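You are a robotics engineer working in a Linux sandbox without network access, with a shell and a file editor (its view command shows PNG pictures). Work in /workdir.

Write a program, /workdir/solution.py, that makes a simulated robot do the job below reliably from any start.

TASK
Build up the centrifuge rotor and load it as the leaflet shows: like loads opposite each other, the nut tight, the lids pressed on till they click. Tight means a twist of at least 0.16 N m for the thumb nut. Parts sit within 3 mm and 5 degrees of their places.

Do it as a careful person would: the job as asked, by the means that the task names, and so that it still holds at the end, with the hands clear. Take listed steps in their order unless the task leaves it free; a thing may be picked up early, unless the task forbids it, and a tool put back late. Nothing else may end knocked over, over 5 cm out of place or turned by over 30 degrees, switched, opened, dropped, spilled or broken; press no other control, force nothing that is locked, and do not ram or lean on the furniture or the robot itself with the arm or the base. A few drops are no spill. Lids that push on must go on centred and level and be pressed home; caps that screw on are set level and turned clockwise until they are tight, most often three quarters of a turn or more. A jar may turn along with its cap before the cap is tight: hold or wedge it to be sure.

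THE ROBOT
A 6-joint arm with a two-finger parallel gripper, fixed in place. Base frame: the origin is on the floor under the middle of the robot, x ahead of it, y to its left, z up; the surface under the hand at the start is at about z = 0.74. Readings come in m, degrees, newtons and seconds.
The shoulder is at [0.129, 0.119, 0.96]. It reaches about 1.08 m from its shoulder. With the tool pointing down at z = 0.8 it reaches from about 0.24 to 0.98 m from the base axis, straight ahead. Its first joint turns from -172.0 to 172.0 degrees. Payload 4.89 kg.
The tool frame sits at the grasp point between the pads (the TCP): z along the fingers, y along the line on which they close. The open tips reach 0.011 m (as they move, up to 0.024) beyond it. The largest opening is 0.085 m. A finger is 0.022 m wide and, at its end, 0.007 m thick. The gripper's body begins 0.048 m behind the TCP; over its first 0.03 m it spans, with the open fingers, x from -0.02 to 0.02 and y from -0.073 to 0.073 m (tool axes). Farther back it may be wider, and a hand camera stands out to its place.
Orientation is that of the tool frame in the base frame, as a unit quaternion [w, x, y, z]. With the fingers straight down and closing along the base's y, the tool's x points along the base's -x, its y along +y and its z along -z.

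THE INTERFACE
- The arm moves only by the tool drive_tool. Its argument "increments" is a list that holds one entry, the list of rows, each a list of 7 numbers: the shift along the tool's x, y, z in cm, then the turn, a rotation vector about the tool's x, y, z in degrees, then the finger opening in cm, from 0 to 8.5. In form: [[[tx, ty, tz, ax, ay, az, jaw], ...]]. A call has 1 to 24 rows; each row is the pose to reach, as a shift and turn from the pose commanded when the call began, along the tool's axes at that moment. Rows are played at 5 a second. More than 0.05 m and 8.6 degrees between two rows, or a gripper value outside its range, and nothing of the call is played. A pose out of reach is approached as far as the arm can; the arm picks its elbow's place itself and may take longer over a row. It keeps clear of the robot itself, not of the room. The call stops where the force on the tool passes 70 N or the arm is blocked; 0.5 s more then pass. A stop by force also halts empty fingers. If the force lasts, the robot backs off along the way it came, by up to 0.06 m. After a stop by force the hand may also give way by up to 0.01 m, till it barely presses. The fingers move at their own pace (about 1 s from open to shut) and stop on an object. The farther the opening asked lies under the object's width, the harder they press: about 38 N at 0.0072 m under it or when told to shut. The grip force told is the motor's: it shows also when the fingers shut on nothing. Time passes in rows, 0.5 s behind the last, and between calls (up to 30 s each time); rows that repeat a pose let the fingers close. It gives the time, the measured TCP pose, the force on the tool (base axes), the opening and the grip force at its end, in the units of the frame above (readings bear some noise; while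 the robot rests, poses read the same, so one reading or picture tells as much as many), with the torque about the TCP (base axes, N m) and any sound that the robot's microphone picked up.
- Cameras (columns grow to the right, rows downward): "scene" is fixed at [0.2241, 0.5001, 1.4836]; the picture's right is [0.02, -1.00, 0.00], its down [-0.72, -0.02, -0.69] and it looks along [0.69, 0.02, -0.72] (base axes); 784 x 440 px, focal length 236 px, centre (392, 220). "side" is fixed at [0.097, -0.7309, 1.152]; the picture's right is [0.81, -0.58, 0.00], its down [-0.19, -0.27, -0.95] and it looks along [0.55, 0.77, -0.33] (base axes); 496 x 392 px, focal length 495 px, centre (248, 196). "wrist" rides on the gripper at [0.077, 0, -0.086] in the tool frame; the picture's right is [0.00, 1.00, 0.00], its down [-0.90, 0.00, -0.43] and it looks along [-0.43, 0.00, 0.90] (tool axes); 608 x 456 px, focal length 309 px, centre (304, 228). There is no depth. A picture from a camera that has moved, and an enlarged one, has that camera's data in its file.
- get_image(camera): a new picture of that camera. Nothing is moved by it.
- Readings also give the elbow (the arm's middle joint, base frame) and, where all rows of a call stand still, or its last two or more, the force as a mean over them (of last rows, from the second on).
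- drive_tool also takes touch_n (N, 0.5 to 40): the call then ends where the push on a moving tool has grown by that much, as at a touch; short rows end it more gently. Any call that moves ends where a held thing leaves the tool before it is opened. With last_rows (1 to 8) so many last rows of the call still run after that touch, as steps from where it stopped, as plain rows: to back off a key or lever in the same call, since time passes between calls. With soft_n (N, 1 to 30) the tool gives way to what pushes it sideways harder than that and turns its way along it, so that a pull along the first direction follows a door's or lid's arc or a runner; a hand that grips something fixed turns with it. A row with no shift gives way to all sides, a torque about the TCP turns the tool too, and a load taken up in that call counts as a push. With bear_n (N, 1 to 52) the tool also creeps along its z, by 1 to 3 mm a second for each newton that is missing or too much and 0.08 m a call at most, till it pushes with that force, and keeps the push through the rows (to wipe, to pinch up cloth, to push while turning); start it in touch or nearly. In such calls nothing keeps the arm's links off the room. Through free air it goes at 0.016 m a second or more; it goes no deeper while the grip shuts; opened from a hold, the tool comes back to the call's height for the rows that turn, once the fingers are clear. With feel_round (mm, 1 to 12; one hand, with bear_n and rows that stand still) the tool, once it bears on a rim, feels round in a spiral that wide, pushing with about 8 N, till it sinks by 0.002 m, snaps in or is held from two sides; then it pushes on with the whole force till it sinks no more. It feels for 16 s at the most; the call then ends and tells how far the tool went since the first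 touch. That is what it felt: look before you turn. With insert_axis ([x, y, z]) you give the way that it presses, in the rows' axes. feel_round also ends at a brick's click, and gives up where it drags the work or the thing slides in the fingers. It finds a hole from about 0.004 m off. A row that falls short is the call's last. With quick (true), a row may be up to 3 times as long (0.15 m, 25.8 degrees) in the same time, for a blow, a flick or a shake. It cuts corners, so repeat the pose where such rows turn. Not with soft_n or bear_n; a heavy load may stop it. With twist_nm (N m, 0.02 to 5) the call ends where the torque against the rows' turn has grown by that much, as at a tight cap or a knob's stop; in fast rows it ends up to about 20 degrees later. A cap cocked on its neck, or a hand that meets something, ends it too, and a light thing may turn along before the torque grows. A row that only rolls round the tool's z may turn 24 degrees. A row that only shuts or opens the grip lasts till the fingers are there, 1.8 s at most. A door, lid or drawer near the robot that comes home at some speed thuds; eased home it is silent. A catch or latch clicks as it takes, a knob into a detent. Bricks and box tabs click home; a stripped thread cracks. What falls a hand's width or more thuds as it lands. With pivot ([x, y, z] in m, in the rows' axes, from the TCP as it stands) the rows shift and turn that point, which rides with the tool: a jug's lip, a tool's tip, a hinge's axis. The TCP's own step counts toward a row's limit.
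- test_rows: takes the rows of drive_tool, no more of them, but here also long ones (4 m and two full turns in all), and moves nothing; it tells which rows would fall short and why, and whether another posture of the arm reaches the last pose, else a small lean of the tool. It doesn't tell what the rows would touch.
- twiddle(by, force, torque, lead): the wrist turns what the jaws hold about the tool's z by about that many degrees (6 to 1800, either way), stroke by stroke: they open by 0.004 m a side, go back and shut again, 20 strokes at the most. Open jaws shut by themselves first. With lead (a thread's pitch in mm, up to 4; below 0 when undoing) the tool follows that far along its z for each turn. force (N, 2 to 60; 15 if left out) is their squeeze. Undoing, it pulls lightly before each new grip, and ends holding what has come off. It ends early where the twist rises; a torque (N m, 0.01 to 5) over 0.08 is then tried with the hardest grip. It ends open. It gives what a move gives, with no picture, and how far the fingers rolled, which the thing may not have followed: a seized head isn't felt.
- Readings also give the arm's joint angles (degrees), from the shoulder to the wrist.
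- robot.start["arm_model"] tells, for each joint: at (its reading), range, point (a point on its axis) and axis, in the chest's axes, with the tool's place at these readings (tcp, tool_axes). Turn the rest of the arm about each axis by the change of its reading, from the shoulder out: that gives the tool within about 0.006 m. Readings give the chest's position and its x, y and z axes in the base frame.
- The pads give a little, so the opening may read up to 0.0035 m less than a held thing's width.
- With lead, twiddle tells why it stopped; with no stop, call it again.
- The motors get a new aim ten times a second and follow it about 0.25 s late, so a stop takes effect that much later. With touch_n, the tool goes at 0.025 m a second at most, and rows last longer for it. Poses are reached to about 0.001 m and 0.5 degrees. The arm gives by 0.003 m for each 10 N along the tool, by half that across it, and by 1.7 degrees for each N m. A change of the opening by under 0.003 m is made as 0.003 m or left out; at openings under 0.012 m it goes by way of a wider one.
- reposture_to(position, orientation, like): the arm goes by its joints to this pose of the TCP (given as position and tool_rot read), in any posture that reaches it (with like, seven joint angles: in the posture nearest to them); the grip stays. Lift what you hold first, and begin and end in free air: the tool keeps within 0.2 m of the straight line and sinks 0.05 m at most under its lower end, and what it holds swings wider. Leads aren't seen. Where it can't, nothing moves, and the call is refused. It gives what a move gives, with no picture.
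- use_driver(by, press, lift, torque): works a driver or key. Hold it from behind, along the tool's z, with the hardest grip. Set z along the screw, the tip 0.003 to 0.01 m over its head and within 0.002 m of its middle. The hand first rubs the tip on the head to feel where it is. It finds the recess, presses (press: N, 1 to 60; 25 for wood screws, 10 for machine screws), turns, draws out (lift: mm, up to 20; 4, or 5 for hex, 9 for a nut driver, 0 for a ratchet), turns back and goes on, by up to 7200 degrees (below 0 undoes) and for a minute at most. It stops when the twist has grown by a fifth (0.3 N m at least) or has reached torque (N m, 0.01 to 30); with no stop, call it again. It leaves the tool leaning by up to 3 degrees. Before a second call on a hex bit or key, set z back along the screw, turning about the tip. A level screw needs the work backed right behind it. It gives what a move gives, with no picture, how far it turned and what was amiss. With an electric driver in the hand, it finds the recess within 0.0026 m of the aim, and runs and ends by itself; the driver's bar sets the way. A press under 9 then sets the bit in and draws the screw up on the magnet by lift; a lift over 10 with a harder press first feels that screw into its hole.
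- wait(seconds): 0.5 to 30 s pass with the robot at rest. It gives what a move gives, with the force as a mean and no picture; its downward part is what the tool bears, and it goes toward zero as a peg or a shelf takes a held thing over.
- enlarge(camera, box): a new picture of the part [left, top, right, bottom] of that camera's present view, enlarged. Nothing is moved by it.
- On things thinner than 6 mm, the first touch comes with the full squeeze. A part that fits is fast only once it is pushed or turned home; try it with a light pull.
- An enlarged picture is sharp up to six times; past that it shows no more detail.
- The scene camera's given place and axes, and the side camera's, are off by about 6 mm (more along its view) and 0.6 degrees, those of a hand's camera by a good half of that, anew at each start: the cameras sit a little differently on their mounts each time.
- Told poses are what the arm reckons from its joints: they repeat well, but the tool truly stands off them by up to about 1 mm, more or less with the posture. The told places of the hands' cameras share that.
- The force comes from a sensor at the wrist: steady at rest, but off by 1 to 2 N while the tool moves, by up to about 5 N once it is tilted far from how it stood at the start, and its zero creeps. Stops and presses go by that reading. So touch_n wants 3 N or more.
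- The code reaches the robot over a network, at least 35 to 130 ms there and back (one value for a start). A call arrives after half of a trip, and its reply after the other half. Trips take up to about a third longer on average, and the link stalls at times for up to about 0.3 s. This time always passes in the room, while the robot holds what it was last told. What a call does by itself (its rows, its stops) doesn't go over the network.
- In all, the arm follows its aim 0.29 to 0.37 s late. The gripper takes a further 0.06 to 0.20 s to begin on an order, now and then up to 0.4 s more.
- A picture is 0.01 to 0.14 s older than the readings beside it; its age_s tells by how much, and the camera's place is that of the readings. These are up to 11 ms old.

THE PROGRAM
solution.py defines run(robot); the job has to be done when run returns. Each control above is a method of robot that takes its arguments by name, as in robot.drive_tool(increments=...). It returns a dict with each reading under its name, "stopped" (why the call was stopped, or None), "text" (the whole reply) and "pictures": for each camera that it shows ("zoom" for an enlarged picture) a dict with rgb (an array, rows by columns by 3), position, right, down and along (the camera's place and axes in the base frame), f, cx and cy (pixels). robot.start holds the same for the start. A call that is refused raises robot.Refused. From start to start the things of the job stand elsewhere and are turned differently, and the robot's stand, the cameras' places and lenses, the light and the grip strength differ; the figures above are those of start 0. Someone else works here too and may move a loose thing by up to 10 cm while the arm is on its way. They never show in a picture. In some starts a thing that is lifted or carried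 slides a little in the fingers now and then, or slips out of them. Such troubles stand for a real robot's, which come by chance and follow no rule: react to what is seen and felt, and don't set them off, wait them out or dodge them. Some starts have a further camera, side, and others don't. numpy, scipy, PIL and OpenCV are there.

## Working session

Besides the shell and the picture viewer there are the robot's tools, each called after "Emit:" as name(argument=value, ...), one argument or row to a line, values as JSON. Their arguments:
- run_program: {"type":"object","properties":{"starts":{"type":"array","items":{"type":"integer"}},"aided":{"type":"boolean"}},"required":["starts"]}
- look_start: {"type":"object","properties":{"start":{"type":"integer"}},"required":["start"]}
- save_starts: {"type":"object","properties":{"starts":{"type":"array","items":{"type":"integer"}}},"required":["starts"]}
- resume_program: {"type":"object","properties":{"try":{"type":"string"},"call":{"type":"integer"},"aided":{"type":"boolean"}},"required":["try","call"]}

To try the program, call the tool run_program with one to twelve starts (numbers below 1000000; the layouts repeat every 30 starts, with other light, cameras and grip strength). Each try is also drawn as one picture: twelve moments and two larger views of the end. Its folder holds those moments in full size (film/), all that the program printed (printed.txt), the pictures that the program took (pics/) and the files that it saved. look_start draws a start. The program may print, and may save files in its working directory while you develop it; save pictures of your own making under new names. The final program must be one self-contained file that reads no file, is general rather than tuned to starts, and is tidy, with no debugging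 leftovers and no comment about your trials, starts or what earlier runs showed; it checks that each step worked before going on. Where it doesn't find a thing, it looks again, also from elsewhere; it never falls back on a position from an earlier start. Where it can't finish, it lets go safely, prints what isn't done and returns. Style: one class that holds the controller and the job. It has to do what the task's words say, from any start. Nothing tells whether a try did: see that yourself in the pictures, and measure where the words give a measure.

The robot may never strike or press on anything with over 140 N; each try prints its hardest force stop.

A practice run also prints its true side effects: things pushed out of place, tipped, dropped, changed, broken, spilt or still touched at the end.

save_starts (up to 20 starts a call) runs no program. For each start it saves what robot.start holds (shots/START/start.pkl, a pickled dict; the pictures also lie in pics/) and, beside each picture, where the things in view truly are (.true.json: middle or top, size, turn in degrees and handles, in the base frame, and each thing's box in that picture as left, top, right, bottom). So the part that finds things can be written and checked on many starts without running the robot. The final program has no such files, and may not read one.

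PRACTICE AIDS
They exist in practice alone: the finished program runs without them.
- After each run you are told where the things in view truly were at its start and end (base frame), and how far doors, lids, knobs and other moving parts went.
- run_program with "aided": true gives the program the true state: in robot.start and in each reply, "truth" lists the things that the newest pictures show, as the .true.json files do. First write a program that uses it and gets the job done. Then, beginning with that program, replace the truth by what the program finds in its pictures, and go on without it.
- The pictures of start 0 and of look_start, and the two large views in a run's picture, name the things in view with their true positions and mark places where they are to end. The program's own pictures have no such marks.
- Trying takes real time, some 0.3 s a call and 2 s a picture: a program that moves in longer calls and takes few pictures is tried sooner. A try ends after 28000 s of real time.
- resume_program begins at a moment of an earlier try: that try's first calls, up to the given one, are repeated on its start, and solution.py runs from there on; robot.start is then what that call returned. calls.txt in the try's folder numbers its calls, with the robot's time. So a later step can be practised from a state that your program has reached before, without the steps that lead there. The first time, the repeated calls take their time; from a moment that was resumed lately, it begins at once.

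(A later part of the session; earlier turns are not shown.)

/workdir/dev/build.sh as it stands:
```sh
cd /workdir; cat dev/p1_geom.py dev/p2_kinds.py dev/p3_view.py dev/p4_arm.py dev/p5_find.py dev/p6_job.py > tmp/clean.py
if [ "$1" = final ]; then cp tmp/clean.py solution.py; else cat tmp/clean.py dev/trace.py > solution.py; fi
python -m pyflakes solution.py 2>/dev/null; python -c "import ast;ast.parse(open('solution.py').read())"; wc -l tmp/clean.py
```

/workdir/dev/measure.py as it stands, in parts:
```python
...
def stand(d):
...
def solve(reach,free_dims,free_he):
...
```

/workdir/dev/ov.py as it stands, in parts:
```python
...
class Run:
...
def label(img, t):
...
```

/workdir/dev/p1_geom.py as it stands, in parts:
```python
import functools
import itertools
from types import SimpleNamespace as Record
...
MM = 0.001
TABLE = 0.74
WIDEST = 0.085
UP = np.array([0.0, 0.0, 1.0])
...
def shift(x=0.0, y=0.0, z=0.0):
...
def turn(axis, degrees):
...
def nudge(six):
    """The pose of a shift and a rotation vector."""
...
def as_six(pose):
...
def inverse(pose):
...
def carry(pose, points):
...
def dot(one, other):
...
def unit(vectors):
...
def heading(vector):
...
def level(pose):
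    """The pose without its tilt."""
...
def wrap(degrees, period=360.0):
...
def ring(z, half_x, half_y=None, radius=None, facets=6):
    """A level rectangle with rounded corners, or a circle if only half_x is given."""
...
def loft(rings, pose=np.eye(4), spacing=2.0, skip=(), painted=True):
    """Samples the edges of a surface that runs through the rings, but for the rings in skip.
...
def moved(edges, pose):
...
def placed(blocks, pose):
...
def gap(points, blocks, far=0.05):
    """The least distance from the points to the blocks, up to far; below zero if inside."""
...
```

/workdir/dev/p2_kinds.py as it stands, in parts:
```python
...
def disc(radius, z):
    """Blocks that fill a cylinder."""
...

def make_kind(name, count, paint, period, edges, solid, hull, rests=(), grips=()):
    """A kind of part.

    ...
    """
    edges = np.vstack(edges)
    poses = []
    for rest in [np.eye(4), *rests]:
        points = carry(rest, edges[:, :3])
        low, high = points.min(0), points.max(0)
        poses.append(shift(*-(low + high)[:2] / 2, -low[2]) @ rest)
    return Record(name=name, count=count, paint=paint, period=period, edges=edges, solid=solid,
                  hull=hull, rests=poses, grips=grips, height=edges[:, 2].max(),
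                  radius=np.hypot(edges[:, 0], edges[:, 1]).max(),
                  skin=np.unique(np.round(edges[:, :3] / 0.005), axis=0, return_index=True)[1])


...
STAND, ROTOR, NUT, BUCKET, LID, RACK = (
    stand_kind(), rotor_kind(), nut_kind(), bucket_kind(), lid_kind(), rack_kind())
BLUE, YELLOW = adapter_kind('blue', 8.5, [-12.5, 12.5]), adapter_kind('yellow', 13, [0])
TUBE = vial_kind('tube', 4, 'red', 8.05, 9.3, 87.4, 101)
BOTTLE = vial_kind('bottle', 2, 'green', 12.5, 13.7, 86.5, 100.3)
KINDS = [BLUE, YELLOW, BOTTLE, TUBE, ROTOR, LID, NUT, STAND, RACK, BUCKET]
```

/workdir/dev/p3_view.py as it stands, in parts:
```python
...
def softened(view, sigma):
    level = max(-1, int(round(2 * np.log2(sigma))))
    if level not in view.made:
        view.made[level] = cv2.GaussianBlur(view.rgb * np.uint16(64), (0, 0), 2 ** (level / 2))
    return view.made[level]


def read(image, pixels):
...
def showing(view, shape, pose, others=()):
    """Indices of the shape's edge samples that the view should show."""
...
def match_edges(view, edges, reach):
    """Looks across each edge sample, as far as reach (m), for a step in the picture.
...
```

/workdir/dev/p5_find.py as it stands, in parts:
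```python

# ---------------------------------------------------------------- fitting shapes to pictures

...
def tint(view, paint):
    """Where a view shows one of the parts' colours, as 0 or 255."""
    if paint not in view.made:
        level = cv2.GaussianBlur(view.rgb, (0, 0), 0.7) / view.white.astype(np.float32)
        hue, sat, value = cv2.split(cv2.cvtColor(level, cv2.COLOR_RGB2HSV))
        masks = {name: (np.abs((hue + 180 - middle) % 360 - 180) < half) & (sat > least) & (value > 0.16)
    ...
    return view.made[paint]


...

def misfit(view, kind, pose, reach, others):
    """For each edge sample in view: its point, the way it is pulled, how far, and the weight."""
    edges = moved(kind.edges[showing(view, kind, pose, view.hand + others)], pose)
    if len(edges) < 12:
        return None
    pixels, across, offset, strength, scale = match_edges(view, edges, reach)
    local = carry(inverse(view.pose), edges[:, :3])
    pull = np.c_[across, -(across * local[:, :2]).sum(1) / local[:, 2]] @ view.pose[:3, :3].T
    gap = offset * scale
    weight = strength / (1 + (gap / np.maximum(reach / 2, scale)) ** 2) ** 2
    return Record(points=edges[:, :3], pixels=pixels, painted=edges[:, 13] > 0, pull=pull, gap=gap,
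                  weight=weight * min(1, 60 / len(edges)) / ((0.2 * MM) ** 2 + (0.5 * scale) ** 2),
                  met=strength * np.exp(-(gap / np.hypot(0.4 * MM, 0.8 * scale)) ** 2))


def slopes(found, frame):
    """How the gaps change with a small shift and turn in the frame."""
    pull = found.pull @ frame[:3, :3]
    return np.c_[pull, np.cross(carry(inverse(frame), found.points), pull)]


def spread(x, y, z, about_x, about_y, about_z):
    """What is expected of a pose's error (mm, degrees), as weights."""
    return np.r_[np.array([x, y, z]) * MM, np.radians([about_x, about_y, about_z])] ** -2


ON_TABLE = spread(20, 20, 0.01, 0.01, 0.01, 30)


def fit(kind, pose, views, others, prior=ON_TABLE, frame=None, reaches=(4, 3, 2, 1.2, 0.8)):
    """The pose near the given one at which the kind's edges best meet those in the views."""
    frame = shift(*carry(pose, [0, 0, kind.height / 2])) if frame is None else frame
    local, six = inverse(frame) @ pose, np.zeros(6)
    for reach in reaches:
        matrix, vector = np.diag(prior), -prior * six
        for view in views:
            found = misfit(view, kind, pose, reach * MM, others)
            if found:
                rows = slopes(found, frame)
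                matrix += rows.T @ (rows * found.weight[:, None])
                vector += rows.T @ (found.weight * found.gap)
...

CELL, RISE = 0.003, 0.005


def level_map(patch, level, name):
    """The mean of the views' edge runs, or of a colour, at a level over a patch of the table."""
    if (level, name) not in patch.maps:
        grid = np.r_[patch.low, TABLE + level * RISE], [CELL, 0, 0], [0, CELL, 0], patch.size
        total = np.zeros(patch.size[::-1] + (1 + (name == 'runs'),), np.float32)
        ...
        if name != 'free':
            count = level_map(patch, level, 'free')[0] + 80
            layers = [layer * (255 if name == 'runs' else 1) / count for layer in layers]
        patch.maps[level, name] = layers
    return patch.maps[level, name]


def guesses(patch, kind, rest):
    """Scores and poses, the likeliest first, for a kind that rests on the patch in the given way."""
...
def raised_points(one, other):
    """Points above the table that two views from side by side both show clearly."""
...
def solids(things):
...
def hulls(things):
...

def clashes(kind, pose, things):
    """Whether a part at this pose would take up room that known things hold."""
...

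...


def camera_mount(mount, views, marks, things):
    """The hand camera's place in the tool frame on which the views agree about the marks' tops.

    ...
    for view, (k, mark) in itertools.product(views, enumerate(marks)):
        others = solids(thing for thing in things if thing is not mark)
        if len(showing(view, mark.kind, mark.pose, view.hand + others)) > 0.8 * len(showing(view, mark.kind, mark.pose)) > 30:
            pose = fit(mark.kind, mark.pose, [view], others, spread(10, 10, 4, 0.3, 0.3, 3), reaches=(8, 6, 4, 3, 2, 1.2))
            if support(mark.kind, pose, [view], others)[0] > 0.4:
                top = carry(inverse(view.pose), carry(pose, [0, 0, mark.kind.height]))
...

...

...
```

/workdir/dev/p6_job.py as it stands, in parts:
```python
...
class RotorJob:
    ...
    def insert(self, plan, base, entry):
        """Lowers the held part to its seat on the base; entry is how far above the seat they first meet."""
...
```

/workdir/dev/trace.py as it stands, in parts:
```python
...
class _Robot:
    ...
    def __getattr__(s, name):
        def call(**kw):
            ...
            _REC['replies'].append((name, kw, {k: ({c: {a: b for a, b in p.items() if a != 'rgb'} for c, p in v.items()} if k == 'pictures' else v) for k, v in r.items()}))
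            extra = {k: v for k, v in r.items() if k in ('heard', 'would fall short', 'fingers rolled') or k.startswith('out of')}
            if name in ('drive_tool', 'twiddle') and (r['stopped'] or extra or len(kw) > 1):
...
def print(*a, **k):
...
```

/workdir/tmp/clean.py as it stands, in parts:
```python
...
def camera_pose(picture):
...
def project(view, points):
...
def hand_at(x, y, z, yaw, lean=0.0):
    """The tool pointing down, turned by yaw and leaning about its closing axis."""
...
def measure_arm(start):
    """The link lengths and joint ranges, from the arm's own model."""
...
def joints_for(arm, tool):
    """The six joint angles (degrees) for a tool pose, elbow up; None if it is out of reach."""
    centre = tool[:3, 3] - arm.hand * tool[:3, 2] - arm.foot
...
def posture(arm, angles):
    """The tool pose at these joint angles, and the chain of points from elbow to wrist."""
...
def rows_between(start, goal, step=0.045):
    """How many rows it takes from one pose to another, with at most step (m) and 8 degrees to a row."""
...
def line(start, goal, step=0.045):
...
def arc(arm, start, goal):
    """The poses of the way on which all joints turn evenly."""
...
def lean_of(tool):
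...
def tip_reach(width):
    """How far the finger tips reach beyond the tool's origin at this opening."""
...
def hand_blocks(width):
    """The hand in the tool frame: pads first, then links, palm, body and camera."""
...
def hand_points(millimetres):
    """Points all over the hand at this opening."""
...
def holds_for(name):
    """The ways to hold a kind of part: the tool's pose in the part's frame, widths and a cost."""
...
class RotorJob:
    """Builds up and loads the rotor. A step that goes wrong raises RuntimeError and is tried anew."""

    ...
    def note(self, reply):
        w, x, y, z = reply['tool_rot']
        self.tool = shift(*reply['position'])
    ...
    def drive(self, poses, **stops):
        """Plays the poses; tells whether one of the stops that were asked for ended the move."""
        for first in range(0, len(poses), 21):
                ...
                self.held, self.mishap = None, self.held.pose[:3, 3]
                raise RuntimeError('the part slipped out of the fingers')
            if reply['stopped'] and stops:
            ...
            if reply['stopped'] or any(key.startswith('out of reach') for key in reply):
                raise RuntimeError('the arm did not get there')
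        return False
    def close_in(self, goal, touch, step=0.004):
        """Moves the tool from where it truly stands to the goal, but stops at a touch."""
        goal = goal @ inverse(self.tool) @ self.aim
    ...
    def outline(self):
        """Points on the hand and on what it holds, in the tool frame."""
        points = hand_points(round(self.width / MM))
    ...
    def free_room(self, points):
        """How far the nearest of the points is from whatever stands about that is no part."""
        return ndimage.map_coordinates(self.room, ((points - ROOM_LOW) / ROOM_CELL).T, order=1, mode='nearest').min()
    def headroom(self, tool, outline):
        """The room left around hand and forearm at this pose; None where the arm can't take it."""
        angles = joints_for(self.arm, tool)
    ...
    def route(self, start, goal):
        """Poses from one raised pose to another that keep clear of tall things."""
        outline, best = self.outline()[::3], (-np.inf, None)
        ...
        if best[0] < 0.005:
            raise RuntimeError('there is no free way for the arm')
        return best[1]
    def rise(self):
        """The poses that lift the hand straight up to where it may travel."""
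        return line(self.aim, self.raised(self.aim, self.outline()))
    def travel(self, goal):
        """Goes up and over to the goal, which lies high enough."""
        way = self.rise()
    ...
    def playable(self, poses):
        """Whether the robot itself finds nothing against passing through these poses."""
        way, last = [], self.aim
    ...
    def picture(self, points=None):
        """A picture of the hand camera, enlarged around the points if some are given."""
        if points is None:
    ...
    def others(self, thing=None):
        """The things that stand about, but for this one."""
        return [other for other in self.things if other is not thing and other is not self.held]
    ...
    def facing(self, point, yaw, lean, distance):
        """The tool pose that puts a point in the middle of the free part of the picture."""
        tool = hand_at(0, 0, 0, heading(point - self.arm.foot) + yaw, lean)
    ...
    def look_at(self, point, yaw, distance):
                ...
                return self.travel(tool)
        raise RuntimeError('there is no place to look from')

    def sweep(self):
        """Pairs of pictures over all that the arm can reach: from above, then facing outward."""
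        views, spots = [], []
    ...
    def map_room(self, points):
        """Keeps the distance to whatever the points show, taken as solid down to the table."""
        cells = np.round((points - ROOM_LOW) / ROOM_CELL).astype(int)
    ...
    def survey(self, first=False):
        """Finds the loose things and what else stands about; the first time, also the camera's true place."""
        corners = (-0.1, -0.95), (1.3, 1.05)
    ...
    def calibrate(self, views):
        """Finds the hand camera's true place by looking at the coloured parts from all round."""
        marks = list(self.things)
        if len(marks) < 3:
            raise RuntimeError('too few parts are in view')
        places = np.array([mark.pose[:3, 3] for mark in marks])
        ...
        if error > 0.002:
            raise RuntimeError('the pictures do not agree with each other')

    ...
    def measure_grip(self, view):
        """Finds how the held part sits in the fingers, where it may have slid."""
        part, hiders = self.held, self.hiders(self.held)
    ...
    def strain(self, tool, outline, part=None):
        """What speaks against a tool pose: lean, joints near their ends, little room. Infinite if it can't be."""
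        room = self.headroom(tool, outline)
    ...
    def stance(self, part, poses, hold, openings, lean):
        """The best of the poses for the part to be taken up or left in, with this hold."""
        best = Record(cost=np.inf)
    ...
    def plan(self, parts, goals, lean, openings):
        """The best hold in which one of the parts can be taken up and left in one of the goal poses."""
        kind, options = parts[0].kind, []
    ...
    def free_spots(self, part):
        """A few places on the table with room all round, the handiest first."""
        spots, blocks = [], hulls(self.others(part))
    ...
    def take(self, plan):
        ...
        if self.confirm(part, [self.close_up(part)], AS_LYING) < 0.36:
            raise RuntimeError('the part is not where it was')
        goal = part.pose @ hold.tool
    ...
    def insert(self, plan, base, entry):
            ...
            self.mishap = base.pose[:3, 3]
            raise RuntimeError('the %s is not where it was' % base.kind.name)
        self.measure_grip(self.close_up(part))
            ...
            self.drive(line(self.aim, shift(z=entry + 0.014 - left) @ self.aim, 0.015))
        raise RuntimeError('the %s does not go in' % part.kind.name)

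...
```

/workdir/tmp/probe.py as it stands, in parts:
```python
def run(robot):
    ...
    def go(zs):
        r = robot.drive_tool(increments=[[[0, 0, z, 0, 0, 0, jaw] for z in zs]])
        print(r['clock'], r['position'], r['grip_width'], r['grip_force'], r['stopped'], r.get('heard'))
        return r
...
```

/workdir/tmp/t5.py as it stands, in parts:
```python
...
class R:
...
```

View /workdir/tmp/m.png

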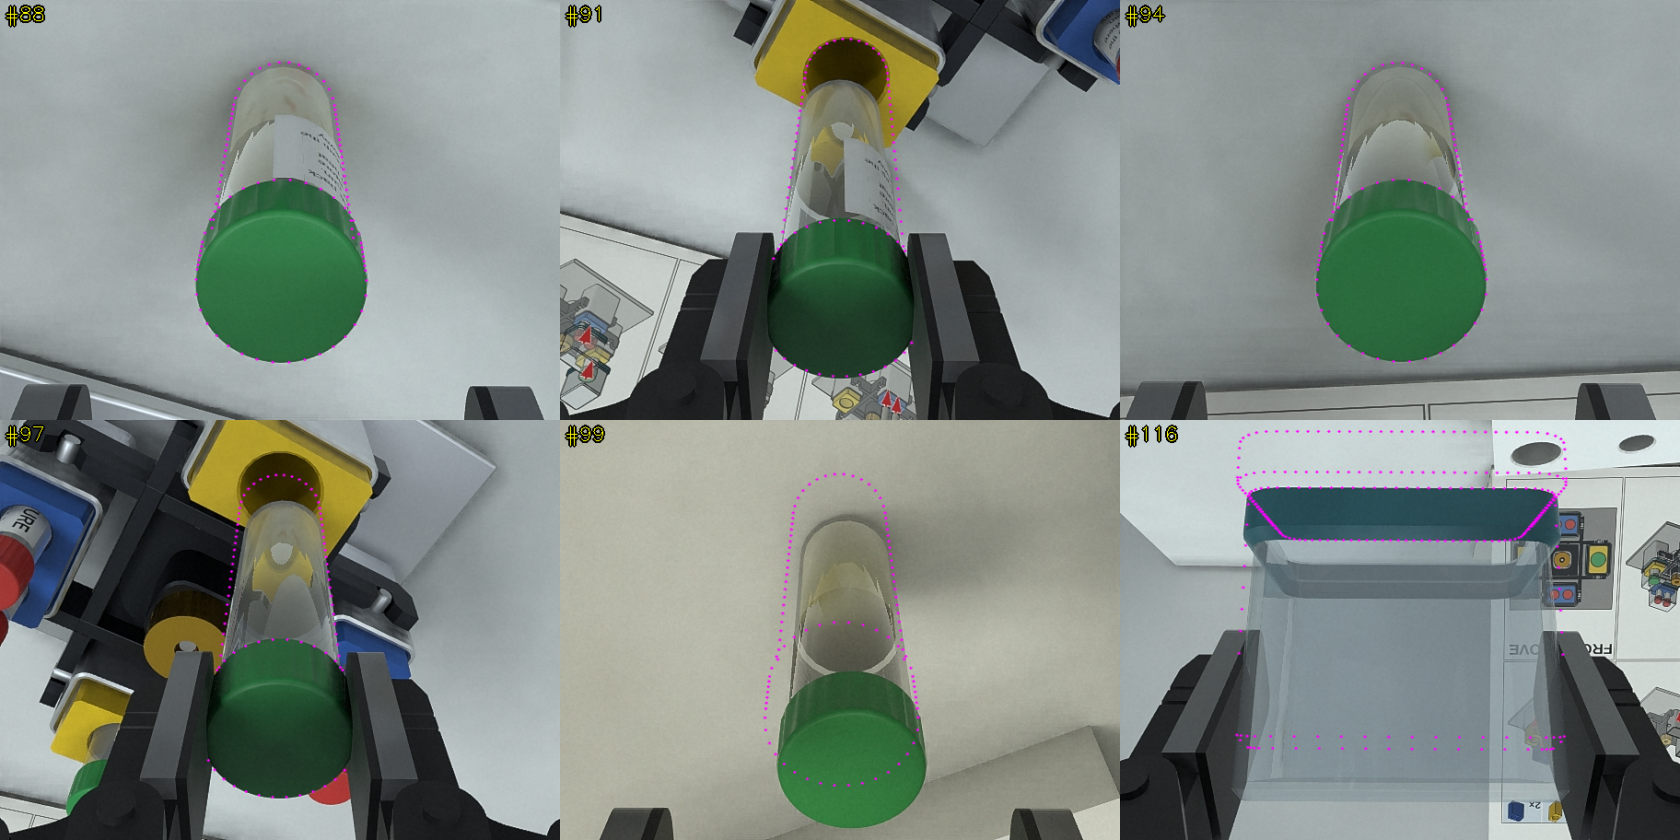

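```bash
cd /workdir && python - <<'E'
import re
p='dev/p5_find.py'; s=open(p).read()
s=s.replace("""        level = cv2.GaussianBlur(view.rgb, (0, 0), 0.7) / view.white.astype(np.float32)
        hue, sat, value = cv2.split(cv2.cvtColor(level, cv2.COLOR_RGB2HSV))""","""        balanced = cv2.GaussianBlur(view.rgb, (0, 0), 0.7) / view.white.astype(np.float32)
        hue, sat, value = cv2.split(cv2.cvtColor(balanced, cv2.COLOR_RGB2HSV))""")
a=s.index("def misfit"); b=s.index("CELL, RISE")
s=s[:a]+'''def misfit(view, kind, pose, reach, others):
    """For each edge sample in view: its point, the way it is pulled, how far, and the weight."""
    edges = moved(kind.edges[showing(view, kind, pose, view.hand + others)], pose)
    if len(edges) < 12:
        return None
    pixels, across, offset, strength, scale = match_edges(view, edges, reach)
    local = carry(inverse(view.pose), edges[:, :3])
    pull = np.c_[across, -(across * local[:, :2]).sum(1) / local[:, 2]] @ view.pose[:3, :3].T
    miss = offset * scale
    weight = strength / (1 + (miss / np.maximum(reach / 2, scale)) ** 2) ** 2
    return Record(points=edges[:, :3], pixels=pixels, painted=edges[:, 13] > 0, pull=pull, miss=miss,
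                  weight=weight * min(0.1, 6 / len(edges)) / ((0.2 * MM) ** 2 + (0.5 * scale) ** 2),
                  met=strength * np.exp(-(miss / np.hypot(0.4 * MM, 0.8 * scale)) ** 2))


def spread(x, y, z, about_x, about_y, about_z):
    """What is expected of a pose's error (mm, degrees), as a covariance."""
    return np.diag(np.r_[np.array([x, y, z]) * MM, np.radians([about_x, about_y, about_z])] ** 2)


ON_TABLE = spread(20, 20, 0.01, 0.01, 0.01, 30)
AS_LYING = spread(8, 8, 0.2, 0.3, 0.3, 15)
AS_TUMBLED = spread(8, 8, 5, 10, 10, 15)
AS_FITTED = spread(3, 3, 0.2, 0.3, 0.3, 3)
AS_HELD = spread(0.5, 0.5, 0.5, 1.0, 0.3, 1.0)


def fit(kind, pose, views, others, prior=ON_TABLE, frame=None, reaches=(4, 3, 2, 1.2, 0.8)):
    """The pose near the given one at which the kind's edges best meet those in the views."""
    frame = shift(*middle_of(kind, pose)) if frame is None else frame
    local, six, firmness = inverse(frame) @ pose, np.zeros(6), np.linalg.inv(prior)
    for reach in reaches:
        matrix, vector = firmness.copy(), -firmness @ six
        for found in filter(None, (misfit(view, kind, pose, reach * MM, others) for view in views)):
            pull = found.pull @ frame[:3, :3]
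            rows = np.c_[pull, np.cross(carry(inverse(frame), found.points), pull)]
            matrix += rows.T @ (rows * found.weight[:, None])
            vector += rows.T @ (found.weight * found.miss)
        six = as_six(nudge(np.linalg.solve(matrix, vector)) @ nudge(six))
        pose = frame @ nudge(six) @ local
    return pose


def support(kind, pose, views, others, coloured=False):
    """How well the edges in the views, and if asked the colours, bear out the kind at this pose (0 to 1)."""
    met, colour = [], []
    for view in views:
        found = misfit(view, kind, pose, 1.0 * MM, others)
        if found:
            met.extend(found.met)
            if coloured:
                colour.extend(read(tint(view, kind.paint), found.pixels[None])[0, found.painted] / 255)
    share = min(1.0, sum(colour) / (0.35 * len(colour) + 1e-9)) if coloured else 1.0
    return share * sum(met) / max(len(met), 1)


def best_fit(kind, starts, views, others, prior, frame=None):
    """The best support and its pose, from pairs of a handicap and a pose to begin at."""
    best = Record(rank=-1)
    for handicap, start in starts:
        if best.rank < 0.95 - 5 * handicap:
            pose = fit(kind, start, views, others, prior, frame)
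            score = support(kind, pose, views, others)
            if score - handicap > best.rank:
                best = Record(rank=score - handicap, score=score, pose=pose)
    return best.score, best.pose


def middle_of(kind, pose):
    return carry(pose, [0, 0, kind.height / 2])


def end_for_end(kind, pose):
    """A lying part's pose after half a turn on the spot."""
    middle = middle_of(kind, pose)
    return shift(*middle) @ turn('z', 180) @ shift(*-middle) @ pose


'''+s[b:]
s=s.replace('''def level_map(patch, level, name):
    """The mean of the views' edge runs, or of a colour, at a level over a patch of the table."""
    if (level, name) not in patch.maps:
        grid = np.r_[patch.low, TABLE + level * RISE]''','''def level_map(patch, storey, name):
    """The mean of the views' edge runs, or of a colour, at a height over a patch of the table."""
    if (storey, name) not in patch.maps:
        grid = np.r_[patch.low, TABLE + storey * RISE]''')
s=s.replace("level_map(patch, level, 'free')","level_map(patch, storey, 'free')").replace("patch.maps[level, name]","patch.maps[storey, name]")
s=s.replace('''        if len(showing(view, mark.kind, mark.pose, view.hand + others)) > 0.8 * len(showing(view, mark.kind, mark.pose)) > 30:
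            pose = fit(mark.kind, mark.pose, [view], others, spread(10, 10, 4, 0.3, 0.3, 3), reaches=(8, 6, 4, 3, 2, 1.2))
            if support(mark.kind, pose, [view], others)[0] > 0.4:''','''        shown = len(showing(view, mark.kind, mark.pose, view.hand + others))
        if shown > 0.8 * len(showing(view, mark.kind, mark.pose)) > 30:
            prior = spread(30, 30, 12, 1, 1, 10)
            pose = fit(mark.kind, mark.pose, [view], others, prior, reaches=(8, 6, 4, 3, 2, 1.2))
            if support(mark.kind, pose, [view], others, True) > 0.4:''')
open(p,'w').write(s)
p='dev/p3_view.py'; s=open(p).read()
s=s.replace('''    level = max(-1, int(round(2 * np.log2(sigma))))
    if level not in view.made:
        view.made[level] = cv2.GaussianBlur(view.rgb * np.uint16(64), (0, 0), 2 ** (level / 2))
    return view.made[level]''','''    grade = max(-1, int(round(2 * np.log2(sigma))))
    if grade not in view.made:
        view.made[grade] = cv2.GaussianBlur(view.rgb * np.uint16(64), (0, 0), 2 ** (grade / 2))
    return view.made[grade]''')
open(p,'w').write(s)
E
sh dev/build.sh
cat > tmp/t7.py <<'E'
import sys; sys.path.insert(0,'dev')
from ov import *
r=Run('013_start27'); r3=Run('013_start3')
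def vial(body,cap,sh,h,b,b0):
    a=np.radians([0,22.5,45,67.5,90])
    edges=[loft([ring(0,body-b0),ring(b0,body),ring(sh,body)],spacing=4,skip=[2],painted=False),
           loft([ring(sh,cap)]+[ring(h-b+b*np.sin(t),cap-b+b*np.cos(t)) for t in a])]
    return make_kind('tube',4,'red',0,edges,disc(cap,(sh,h-1))+disc(body,(1,sh)),disc(cap,(0,h)))
data=[]
for run,i,z in ((r,88,-.4),(r,94,-.4),(r,103,-.4),(r,105,-.4),(r3,90,-.4),(r,90,None),(r,91,None),(r,96,None),(r,97,None),(r,107,None),(r3,92,None),(r3,93,None)):
    k,pose,views,others=run.fit(i)
    if z: pose=shift(*pose[:2,3],TABLE+z*MM)
    else:
        v=views[0]; h=min(holds_for('bottle'),key=lambda h:abs(lean_of(h.tool)-lean_of(v.tool))+(h.cost)+abs(as_six(inverse(v.tool@inverse(h.tool))@pose)[3:5]).sum()*5)
        pose=v.tool@inverse(h.tool)
    data.append((pose,views[0],solids(others),z))
def cost(p,show=False):
    k=vial(*p); c=0
    for pose,v,oth,z in data:
        if z: q=fit(k,pose,[v],oth,spread(5,5,.1,.1,.1,1),reaches=(3,2,1.2,.8,.5))
        else: q=fit(k,pose,[v],oth,spread(.7,.5,2,1,.3,1),v.tool@shift(z=.016),(3,2,1.2,.8,.6,.5))
        f=misfit(v,k,q,.5*MM,oth); m=np.exp(-(f.miss/.00012)**2)*(f.met>.2)
        c-=m.mean()
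        if show: print(z,'%.2f %.2f'%(m.mean(),support(k,q,[v],oth)), (as_six(inverse(pose)@q)[:3]*1e3).round(1), np.degrees(as_six(inverse(pose)@q)[3:]).round(1))
    return c
p=np.array([12.0,13.6,86.5,100.3,1.0,.6]); best=cost(p,1)
for st in (.4,.2,.1):
  for rep in range(2):
    for j in (0,1,2,3,4,5):
        for s in (-1,1):
            while 1:
                q=p.copy(); q[j]+=s*st*(.5 if j<2 else 1)
                if q[4]<.1 or q[5]<.1: break
                c=cost(q)
                if c<best-1e-4: p,best=q,c
                else: break
    print(p,best)
cost(p,1)
E
time python tmp/t7.py
```

```text
1325 tmp/clean.py
-0.4 0.27 0.56 [-0.6  0.3  0. ] [-0. -0. -0.]
-0.4 0.38 0.70 [-0.2  1.2  0. ] [-0.  0.  0.]
-0.4 0.33 0.70 [-0.6  0.4  0. ] [-0. -0.  0.]
-0.4 0.41 0.58 [-0.2  1.7 -0. ] [-0.  0.  0.]
-0.4 0.32 0.63 [-1.2  0.4 -0. ] [-0. -0. -0.]
None 0.56 0.75 [-0.4  0.2 -0. ] [0.1 0.2 0. ]
None 0.58 0.70 [-0.5  0.3  0.1] [0.1 0.2 0. ]
None 0.58 0.82 [-0.   0.   0.3] [ 0. -0. -0.]
None 0.55 0.77 [-0.   0.1  0.4] [ 0.  0. -0.]
None 0.34 0.72 [-0.   0.5  0.1] [ 0.1  0.  -0. ]
None 0.50 0.65 [-0.   0.1 -0.3] [ 0.1  0.  -0. ]
None 0.12 0.32 [-0.3 -0.   0.2] [-0.   0.2 -0. ]
[ 12.   13.6  86.9 100.3   0.6   1. ] -5.169878687381795
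[ 12.   13.6  86.9 100.3   0.6   1. ] -5.169878687381795
[ 12.   13.6  87.1 100.3   0.4   1. ] -5.2493985031479085
[ 12.   13.6  87.1 100.3   0.4   1. ] -5.2493985031479085
[ 12.05  13.6   87.   100.2    0.4    1.  ] -5.2745017784223
[ 12.05  13.6   87.   100.2    0.4    1.  ] -5.2745017784223
-0.4 0.26 0.56 [-0.7  0.4  0. ] [-0. -0. -0.]
-0.4 0.45 0.70 [-0.4  1.3  0. ] [-0.  0.  0.]
-0.4 0.35 0.71 [-0.8  0.5  0. ] [-0. -0. -0.]
-0.4 0.38 0.55 [-0.1  1.5 -0. ] [-0.  0.  0.]
-0.4 0.29 0.61 [-1.3  0.4 -0. ] [-0. -0. -0.]
None 0.61 0.75 [-0.5  0.3 -0.2] [0.1 0.3 0. ]
None 0.64 0.68 [-0.5  0.4 -0.2] [ 0.1  0.3 -0. ]
None 0.62 0.83 [0.1 0.1 0.1] [ 0. -0.  0.]
None 0.58 0.75 [0.  0.1 0.1] [ 0. -0. -0.]
None 0.44 0.75 [-0.   0.6 -0.1] [ 0.1  0.  -0. ]
None 0.54 0.66 [ 0.1  0.2 -0.5] [ 0.1 -0.  -0. ]
None 0.11 0.30 [-0.3 -0.   0. ] [ 0.   0.2 -0. ]
real	0m17.780s
user	0m17.935s
sys	0m0.172s
```

```bash
cd /workdir && python - <<'E'
p='dev/p2_kinds.py'; s=open(p).read()
s=s.replace("'green', 12.5, 13.7, 86.5, 100.3)","'green', 12.05, 13.6, 87.0, 100.3)")
s=s.replace('''    edges = np.vstack(edges)
    poses = []
    for rest in [np.eye(4), *rests]:
        points = carry(rest, edges[:, :3])
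        low, high = points.min(0), points.max(0)
        poses.append(shift(*-(low + high)[:2] / 2, -low[2]) @ rest)
    return Record(name=name, count=count, paint=paint, period=period, edges=edges, solid=solid,
                  hull=hull, rests=poses, grips=grips, height=edges[:, 2].max(),
                  radius=np.hypot(edges[:, 0], edges[:, 1]).max(),
                  skin=np.unique(np.round(edges[:, :3] / 0.005), axis=0, return_index=True)[1])
''','''    edges = np.vstack(edges)
    return Record(name=name, count=count, paint=paint, period=period, edges=edges, solid=solid, hull=hull,
                  rests=[grounded(edges, rest) for rest in [np.eye(4), *rests]], grips=grips,
                  height=edges[:, 2].max(), radius=np.hypot(edges[:, 0], edges[:, 1]).max(),
                  skin=np.unique(np.round(edges[:, :3] / 0.005), axis=0, return_index=True)[1])
''')
s=s.replace('''def make_kind(''','''def grounded(edges, pose):
    """The pose shifted so that the edges are centred on the z axis and reach down to zero."""
    points = carry(pose, edges[:, :3])
    low, high = points.min(0), points.max(0)
    return shift(*-(low + high)[:2] / 2, -low[2]) @ pose


def make_kind(''')
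s+='''

def empty_seats():
    """The seats to fill, in the leaflet's order.

    Each has its pose on the part that fills another seat (or on the stand), the height above
    that pose at which the two first meet, and how far the tool may lean there.
    """
    def seat(kind, on, pose, entry, lean=47):
        return Record(kind=kind, on=on, pose=pose, entry=entry, lean=lean, part=None, done=False)

    rotor = seat(ROTOR, None, shift(z=0.046), 0.049)
    nut = seat(NUT, rotor, shift(z=0.045), 0.004)
    buckets = [seat(BUCKET, rotor, turn('z', a) @ shift(0, 0.0661, -0.0343), 0.057, 17) for a in (0, 180, 90, 270)]
    adapters = [seat(kind, bucket, shift(z=0.0036), 0.063, 17)
                for kind, bucket in zip((BLUE, BLUE, YELLOW, YELLOW), buckets)]
    tubes = [seat(TUBE, adapter, shift(x, 0, 0.0059), 0.067) for adapter in adapters[:2] for x in (-0.0125, 0.0125)]
    bottles = [seat(BOTTLE, adapter, shift(z=0.0059), 0.067) for adapter in adapters[2:]]
    lids = [seat(LID, bucket, shift(z=0.0597), 0.017, 17) for bucket in buckets]
    return [rotor, nut, *buckets, *adapters, *tubes, *bottles, *lids]

'''
open(p,'w').write(s)

p='dev/p5_find.py'; s=open(p).read()
a=s.index("def clashes"); b=s.index("def camera_mount")
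s=s[:a]+'''def clearance(kind, pose, things):
    """The room between a part at this pose and the things; below zero if they overlap."""
    def body(kind, pose):
        return np.vstack([skin(kind, pose), *[where[:3, 3] for where, _ in placed(kind.hull, pose)]])

    def racked(kind, pose, other):
        return other is RACK and not kind.period and pose[2, 2] > 0.9

    near = [thing for thing in things
            if np.linalg.norm(thing.pose[:2, 3] - pose[:2, 3]) < thing.kind.radius + kind.radius + 0.13
            and not racked(kind, pose, thing.kind) and not racked(thing.kind, thing.pose, kind)]
    return min([gap(body(kind, pose), hulls(near)),
                *[gap(body(thing.kind, thing.pose), placed(kind.hull, pose)) for thing in near]])


def as_laid_out(kind):
    """How a kind is most likely found: lids on their side, tubes in the rack, all else upright."""
    return [shift(z=0.005)] if kind is TUBE else [kind.rests[kind is LID]]


def lying_flat(kind):
    return kind.rests + as_laid_out(kind) * (kind is TUBE)


def tumbled(kind):
    """The ways in which a part that fell may lie: flat or leaning, on the table or on other things."""
    if not kind.grips:
        return kind.rests
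    leaning = [grounded(kind.edges, turn('x', tip) @ turn('z', spin)) for tip in range(15, 180, 15)
               for spin in np.linspace(0, kind.period, int(kind.period / 22 * np.sin(np.radians(tip))) + 1, False)]
    return ([shift(z=z) @ rest for z in (0, 0.011, 0.035, 0.068, 0.088) for rest in lying_flat(kind)]
            + [shift(z=z) @ rest for z in (0, 0.011, 0.035) for rest in leaning])


'''+s[b:]
open(p,'w').write(s)
E
cat > dev/p6_job.py <<'E'


# ---------------------------------------------------------------- the job

CRUISE = TABLE + 0.145                     # nothing of the hand or its load travels lower
SIGHT = turn('y', -11)[:3, 2]              # the middle of what the fingers leave free in the picture
ROOM_LOW, ROOM_CELL, ROOM_SIZE = np.array([-0.2, -1.1, TABLE]), 0.01, (160, 220, 60)
REACHABLE = (-0.1, -0.95), (1.3, 1.05)


class RotorJob:
    """Builds up and loads the rotor. A step that goes wrong raises RuntimeError and is tried anew."""

    def __init__(self, robot):
        self.robot = robot
        self.arm = measure_arm(robot.start)
        self.seats, self.things, self.held, self.sounds = empty_seats(), [], None, ''
        self.note(robot.start)
        self.aim, self.jaw = self.tool, WIDEST
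        self.first = robot.start['pictures']['wrist']
        self.mount = self.told_mount = inverse(self.tool) @ camera_pose(self.first)
        self.cast = np.ones(3)
        self.room = np.ones(ROOM_SIZE)
        self.ground = None                 # the outline of the table's part on which things were found
        self.mishap = None                 # a place at which things may no longer be as known
        self.spurned, self.refuted = [], []  # holds that failed, and things that were not as thought
        self.sweeps = self.setbacks = 0

    # ------------------------------------------------------------ moving

    def note(self, reply):
        w, x, y, z = reply['tool_rot']
        self.tool = shift(*reply['position'])
        self.tool[:3, :3] = Rotation.from_quat([x, y, z, w]).as_matrix()
        self.width = reply['grip_width']
        self.sounds += str(reply.get('heard', ''))
        if self.held:
            self.held.pose = self.tool @ self.held.grip
        return reply

    def rows(self, poses):
        rows, last = [], np.zeros(3)
        for pose in poses:
            six = as_six(inverse(self.aim) @ pose)
            last = min(six[3:], six[3:] - 2 * np.pi * unit(six[3:]), key=lambda way: np.linalg.norm(way - last))
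            rows.append(np.r_[100 * six[:3], np.degrees(last), 100 * self.jaw].tolist())
        return [rows]

    def drive(self, poses, **stops):
        """Plays the poses; tells whether one of the stops that were asked for ended the move."""
        for first in range(0, len(poses), 21):
            chunk = poses[first:first + 21]
            reply = self.note(self.robot.drive_tool(increments=self.rows(chunk), **stops))
            astray = rows_between(self.tool, chunk[-1], 0.016) > 0.25
            self.aim = self.tool if reply['stopped'] or astray else chunk[-1]
            if self.held and (self.width < self.held.width - 4 * MM or 'left the tool' in str(reply['stopped'])):
                part, self.held = self.held, None
                self.lose(part, 'slipped out of the fingers')
            if reply['stopped'] and stops:
                return True
            if reply['stopped'] or any(key.startswith('out of reach') for key in reply):
                raise RuntimeError('the arm did not get there')
        return False

    def close_in(self, goal, touch, step=0.004):
        """Moves the tool from where it truly stands to the goal, but stops at a touch."""
        goal = goal @ inverse(self.tool) @ self.aim
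        step = max(step, rows_between(self.aim, goal, 1e-3) * 1e-3 / 20)
        return self.drive(line(self.aim, goal, step), touch_n=touch)

    def set_jaw(self, opening):
        self.jaw = min(opening, WIDEST)
        self.drive([self.aim] * 2)

    def back_off(self, opening):
        """Opens the fingers and draws them back along their length."""
        self.set_jaw(opening)
        away = self.aim @ shift(z=-0.055)
        self.drive(line(self.aim, away, 0.015) + [away])

    def outline(self):
        """Points on the hand and on what it holds, in the tool frame."""
        points = hand_points(round(self.width / MM))
        return np.vstack([points, skin(self.held.kind, self.held.grip)]) if self.held else points

    def raised(self, tool, outline):
        return shift(z=max(0, CRUISE - carry(tool, outline)[:, 2].min())) @ tool

    def free_room(self, points):
        """How far the nearest of the points is from whatever stands about that is no part."""
        cells = ((points - ROOM_LOW) / ROOM_CELL).T
        return ndimage.map_coordinates(self.room, cells, order=1, mode='nearest').min()

    def slack(self, angles):
        """How far the joints are from the ends of their ranges."""
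        return min((angles - self.arm.limits[:, 0]).min(), (self.arm.limits[:, 1] - angles).min())

    def headroom(self, tool, outline):
        """The room left around hand and forearm at this pose; None where the arm can't take it."""
        angles = joints_for(self.arm, tool)
        if angles is None or self.slack(angles) < 0:
            return None
        chain = posture(self.arm, angles)[1]
        links = np.vstack([np.linspace(a, b, n) for a, b, n in zip(chain, chain[1:], (9, 4, 3))])
        return min(self.free_room(carry(tool, outline)), self.free_room(links) - 0.06,
                   links[:, 2].min() - 0.06 - TABLE, gap(links, hulls(self.others()), 0.16) - 0.06)

    def route(self, start, goal):
        """Poses from one raised pose to another that keep clear of tall things."""
        outline, best = self.outline()[::3], (-np.inf, None)
        for radius, rise in itertools.product((2.0, 0.6, 0.45), (0, 0.04, 0.1, 0.17)):
            stops = [start, goal]
            if (radius, rise) != (2.0, 0):
                outward = [(pose[:3, 3] - self.arm.foot) * [1, 1, 0] for pose in stops]
                stops[1:1] = [shift(*rise * UP - unit(out) * max(0, np.linalg.norm(out) - radius)) @ pose
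                              for pose, out in zip(stops, outward)]
            if any(self.headroom(pose, outline) is None for pose in stops):
                continue
            way = [pose for a, b in zip(stops, stops[1:]) for pose in arc(self.arm, a, b) + [b]]
            room = min(min(self.headroom(pose, outline) or 0, carry(pose, outline)[:, 2].min() - CRUISE + 0.04)
                       for pose in way)
            if room > best[0] + 0.003:
                best = room, way
            if room > 0.03:
                break
        if best[0] < 0.003:
            raise RuntimeError('there is no free way for the arm')
        return best[1]

    def rise(self, more=0.0):
        """The poses that lift the hand straight up to where it may travel."""
        return line(self.aim, shift(z=more) @ self.raised(self.aim, self.outline()))

    def travel(self, goal):
        """Goes up and over to the goal, which lies high enough."""
        way = self.rise()
        self.drive(way + way[-1:] * (len(way) > 1) + self.route(way[-1], goal))

    def playable(self, poses):
        """Whether the robot itself finds nothing against passing through these poses."""
        way, last = [], self.aim
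        for pose in poses:
            steps = arc(self.arm, last, pose)
            way += steps[::-len(steps) // 3][::-1]
            last = pose
        try:
            return 'would fall short' not in self.robot.test_rows(increments=self.rows(way))
        except self.robot.Refused:
            return True

    # ------------------------------------------------------------ looking

    def picture(self, points=None):
        """A picture of the hand camera, enlarged around the points if some are given."""
        if points is None:
            shot = self.robot.get_image(camera='wrist')['pictures']['wrist']
        else:
            size = np.array(self.first['rgb'].shape[1::-1])
            lens = Record(pose=self.tool @ self.mount, f=self.first['f'], centre=size / 2)
            pixels = np.clip(project(lens, points)[0], 0, size)
            half = size / 2 * np.clip((1.15 * np.ptp(pixels, axis=0) / size).max() + 0.05, 1 / 6, 1)
            middle = np.clip((pixels.min(0) + pixels.max(0)) / 2, half, size - half)
            box = np.r_[middle - half, middle + half].round().astype(int).tolist()
            shot = self.robot.enlarge(camera='wrist', box=box)['pictures']['zoom']
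        tool = camera_pose(shot) @ inverse(self.told_mount)
        tool[:3, 3] = self.tool[:3, 3]
        self.tool = tool
        if self.held:
            self.held.pose = tool @ self.held.grip
        return Record(rgb=shot['rgb'], f=shot['f'], centre=np.array([shot['cx'], shot['cy']]), tool=tool,
                      pose=tool @ self.mount, hand=placed(hand_blocks(self.width)[:-3], tool), made={},
                      white=self.cast * max(np.percentile(shot['rgb'][::4, ::4].mean(2), 92), 30))

    def close_up(self, thing):
        return self.picture(skin(thing.kind, thing.pose))

    def facing(self, point, yaw, lean, distance):
        """The tool pose that puts a point in the middle of the free part of the picture."""
        tool = hand_at(0, 0, 0, heading(point - self.arm.foot) + yaw, lean)
        tool[:3, 3] = point - tool[:3, :3] @ (self.mount[:3, 3] + distance * SIGHT)
        return tool

    def look_at(self, point, yaw, lean, distance):
        """Turns the camera to a point, as nearly as it can with this yaw from looking outward and this lean."""
        outline = self.outline()
        options = itertools.product((0, -30, 30, -60, 60, -90, 90, 135, -135), (5, -15, -35), (0, 0.06, 0.14))
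        for more_yaw, lean, farther in sorted(options, key=lambda o: abs(o[0]) + 1.5 * abs(o[1] - lean) + 300 * o[2]):
            tool = self.raised(self.facing(point, yaw + more_yaw, lean, distance + farther), outline)
            if self.strain(tool, outline) < 4 + lean_of(tool) / 15 and self.playable([tool]):
                return self.travel(tool)
        raise RuntimeError('there is no place to look from')

    def sweep(self):
        """Pairs of pictures over all that the arm can reach: from above, then facing outward."""
        views, spots, other = [], [], self.sweeps % 2
        self.sweeps += 1
        for azimuths, yaw, lean, radius in [(np.linspace(-56, 70, 8 + other), -90, 11, 0.58 - 0.06 * other),
                                            (np.linspace(62, -48, 6 + other), 0, -14, 0.92 - 0.06 * other)]:
            for azimuth in azimuths[::1 if self.tool[1, 3] < 0.08 else -1]:
                point = self.arm.foot * [1, 1, 0] + turn('z', azimuth)[:3, 0] * radius + TABLE * UP
                spots.append(self.facing(point, yaw, lean, 0.49 / np.cos(np.radians(11 - lean))))
        if self.ground is None:
            self.drive(line(self.aim, shift(z=max(0, TABLE + 0.38 - self.aim[2, 3])) @ self.aim))
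        else:
            self.travel(spots[0])
        self.jaw = WIDEST
        for spot, side in itertools.product(spots, (-0.025, 0.025)):
            self.drive(arc(self.arm, self.aim, spot @ shift(y=side)) + [spot @ shift(y=side)])
            views.append(self.picture())
        pixels = np.vstack([view.rgb[::4, ::4].reshape(-1, 3) for view in views])
        white = np.median(pixels[pixels.min(1) >= 0.75 * np.percentile(pixels.min(1), 95)], axis=0)
        self.cast = white / white.mean()
        for view in views:
            view.white = self.cast * view.white.mean()
        return views

    def map_room(self, points):
        """Keeps the distance to whatever the points show, taken as solid down to the table."""
        cells = np.round((points - ROOM_LOW) / ROOM_CELL).astype(int)
        cells, counts = np.unique(cells[((cells >= 0) & (cells < ROOM_SIZE)).all(1)], axis=0, return_counts=True)
        heights = np.zeros(ROOM_SIZE[:2], int)
        np.maximum.at(heights, tuple(cells[counts > 3, :2].T), cells[counts > 3, 2])
        labels = ndimage.label(ndimage.binary_dilation(heights, np.ones((3, 3))))[0]
        heights[np.bincount(labels.ravel(), heights.ravel() > 0)[labels] < 14] = 0
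        solid = (np.arange(ROOM_SIZE[2]) <= heights[..., None]) & (heights[..., None] > 0)
        self.room = ndimage.distance_transform_edt(~solid) * ROOM_CELL if solid.any() else np.ones(ROOM_SIZE)

    def survey(self):
        """Finds the loose things and what else stands about; the first time, also the camera's true place."""
        first, views = self.ground is None, self.sweep()
        pairs = list(zip(views[::2], views[1::2]))
        views = [view for view in views if (view.rgb.min(2) > 0.6 * view.white.min()).mean() > 0.1]
        if first:
            points = np.vstack([raised_points(*pair) for pair in pairs])
            self.map_room(points[points[:, 2] > CRUISE])
            self.calibrate(views)
        self.revise(views, *REACHABLE, (as_laid_out, lying_flat) if first else (lying_flat, tumbled))
        points = np.vstack([raised_points(*pair) for pair in pairs])
        for pose, half in hulls(self.things):
            points = points[(np.abs(carry(inverse(pose), points)) > half + 0.022).any(1)]
        self.map_room(points)
        if first:
            self.ground = cv2.convexHull(np.float32([thing.pose[:2, 3] for thing in self.things]))

    def calibrate(self, views):
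        """Finds the hand camera's true place by looking at the coloured parts from all round."""
        self.things = []
        self.identify(patch_of(views, *REACHABLE), [BLUE, YELLOW, BOTTLE, TUBE], as_laid_out, 0.6)
        marks, near = self.things, []
        if len(marks) < 3:
            raise RuntimeError('too few parts are in view')
        places = np.array([mark.pose[:3, 3] for mark in marks])
        crowd = np.exp(-dot(places - places[:, None], places - places[:, None]) / 0.12 ** 2).sum(1)
        for yaw in (-135, -45, 45, 135):
            self.look_at(places[crowd.argmax()] + 0.06 * UP, yaw, 5, 0.24)
            near.append(self.picture())
        for _ in range(2):
            self.mount, error = camera_mount(self.mount, views + near, marks)
            for view in views + near:
                view.pose = view.tool @ self.mount
            for mark in marks:
                mark.pose = fit(mark.kind, mark.pose, views, self.hiders(mark))
        if error > 0.002:
            raise RuntimeError('the pictures do not agree with each other')
        self.things = []

    def search(self, point):
        """Looks around a point from all sides for whatever is missing, and then everywhere if need be."""
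        self.drive(self.rise())
        self.set_jaw(WIDEST)
        point, views = np.r_[point[:2], TABLE + 0.03], []
        yaws = np.array([-135, -45, 45, 135]) + 25 * (self.setbacks % 3 - 1)
        for yaw in yaws[::1 if wrap(heading(-self.tool[:, 0]) - heading(point - self.arm.foot)) < 0 else -1]:
            self.look_at(point, yaw, -15, 0.3)
            views.append(self.picture())
        self.revise(views, point[:2] - 0.24, point[:2] + 0.24, (lying_flat, tumbled))
        self.mishap = None
        if any(map(self.missing, KINDS)):
            self.survey()

    # ------------------------------------------------------------ keeping track of things

    def others(self, thing=None):
        """The things that stand about, but for this one."""
        return [other for other in self.things if other is not thing and other is not self.held]

    def hiders(self, thing):
        return solids(other for other in self.things if other is not thing)

    def loose(self, kind):
        return [thing for thing in self.things if thing.kind is kind and not thing.seated]

    def missing(self, kind):
        return kind.count - sum(thing.kind is kind for thing in self.things)

    def add(self, kind, pose):
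        self.things.append(Record(kind=kind, pose=pose, seated=False, stray=self.ground is not None))

    def lose(self, thing, why):
        """Gives a thing up as missing, to be looked for next."""
        self.things = [other for other in self.things if other is not thing]
        self.mishap = middle_of(thing.kind, thing.pose)
        raise RuntimeError('the %s %s' % (thing.kind.name, why))

    def base_of(self, seat):
        return seat.on.part if seat.on else next(iter(self.loose(STAND)), None)

    def place_of(self, seat):
        return level(self.base_of(seat).pose) @ seat.pose

    def open_seats(self):
        return [seat for seat in self.seats if not seat.part and self.base_of(seat)]

    def occupy(self, seat, part):
        """Counts the part as seated if it is at the seat."""
        error = inverse(self.place_of(seat)) @ part.pose
        twist = wrap(heading(error[:, 0]), part.kind.period) if part.kind.period else 0
        if np.linalg.norm(error[:3, 3]) < 3 * MM and abs(error[2, 2]) > np.cos(np.radians(5)) and abs(twist) < 5:
            seat.part, seat.done, part.seated = part, part.kind is not NUT, True
        return part.seated

    def identify(self, patch, kinds, rests, least):
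        """Adds the missing things of these kinds that the patch shows, resting in one of the given ways."""
        prior, hiders = AS_TUMBLED if rests is tumbled else ON_TABLE, self.hiders(None)
        for kind in filter(self.missing, kinds):
            count, guessed, found = 2 * self.missing(kind) + 2, [], []
            for rest in rests(kind):
                likely = (guess for guess in guesses(patch, kind, rest) if self.could_rest(kind, guess[1], 8 * MM))
                guessed += itertools.islice(likely, count)
            for score, pose in sorted(guessed, key=lambda guess: -guess[0])[:80]:
                lying = abs(pose[2, 2]) < 0.5 and rests is not tumbled
                for start in [pose] + [end_for_end(kind, pose)] * int(lying):
                    fitted = fit(kind, start, patch.views, hiders, prior, reaches=(5, 4, 3, 2, 1.5))
                    rating = score + support(kind, fitted, patch.views, hiders, True)
                    doubt = sum(thing.kind is kind and rows_between(thing.pose, fitted, 0.005) < 1
                                for thing in self.refuted)
                    found += [(rating - 0.2 * doubt, fitted)] * int(rating > least)
            for _, pose in sorted(found, key=lambda entry: -entry[0]):
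                if self.missing(kind) and self.could_rest(kind, pose, 3 * MM):
                    self.add(kind, pose)
            hiders = self.hiders(None)

    def could_rest(self, kind, pose, margin):
        """Whether a thing at this pose would be free of others, and either lie flat or be propped up."""
        points = skin(kind, pose)
        height = points[:, 2].min() - TABLE
        flat = -margin < height < 0.006 and any(abs(rest[2, :3]) @ abs(pose[2, :3]) > 0.995 for rest in kind.rests)
        room, apart = self.free_room(points), clearance(kind, pose, self.things)
        propped = height > -margin and min(apart, room - 0.015) < margin
        return room > 0.005 and apart > -margin and (flat or propped)

    def revise(self, views, low, high, ways):
        """Brings what is known of the things between two corners in line with the views."""
        patch = patch_of(views, low, high)
        for thing in self.others():
            if not thing.seated and self.confirm(thing, views, ON_TABLE) < 0.3:
                self.things = self.others(thing)
                if thing.kind is STAND:
                    self.follow(thing, patch)
        for seat in self.open_seats():
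            if self.missing(seat.kind):
                pose = fit(seat.kind, self.place_of(seat), views, self.hiders(None), AS_TUMBLED)
                if support(seat.kind, pose, views, self.hiders(None), True) > 0.5:
                    self.add(seat.kind, pose)
        for rests, least in zip(ways, (0.6, 0.6) if self.ground is None else (0.9, 0.6)):
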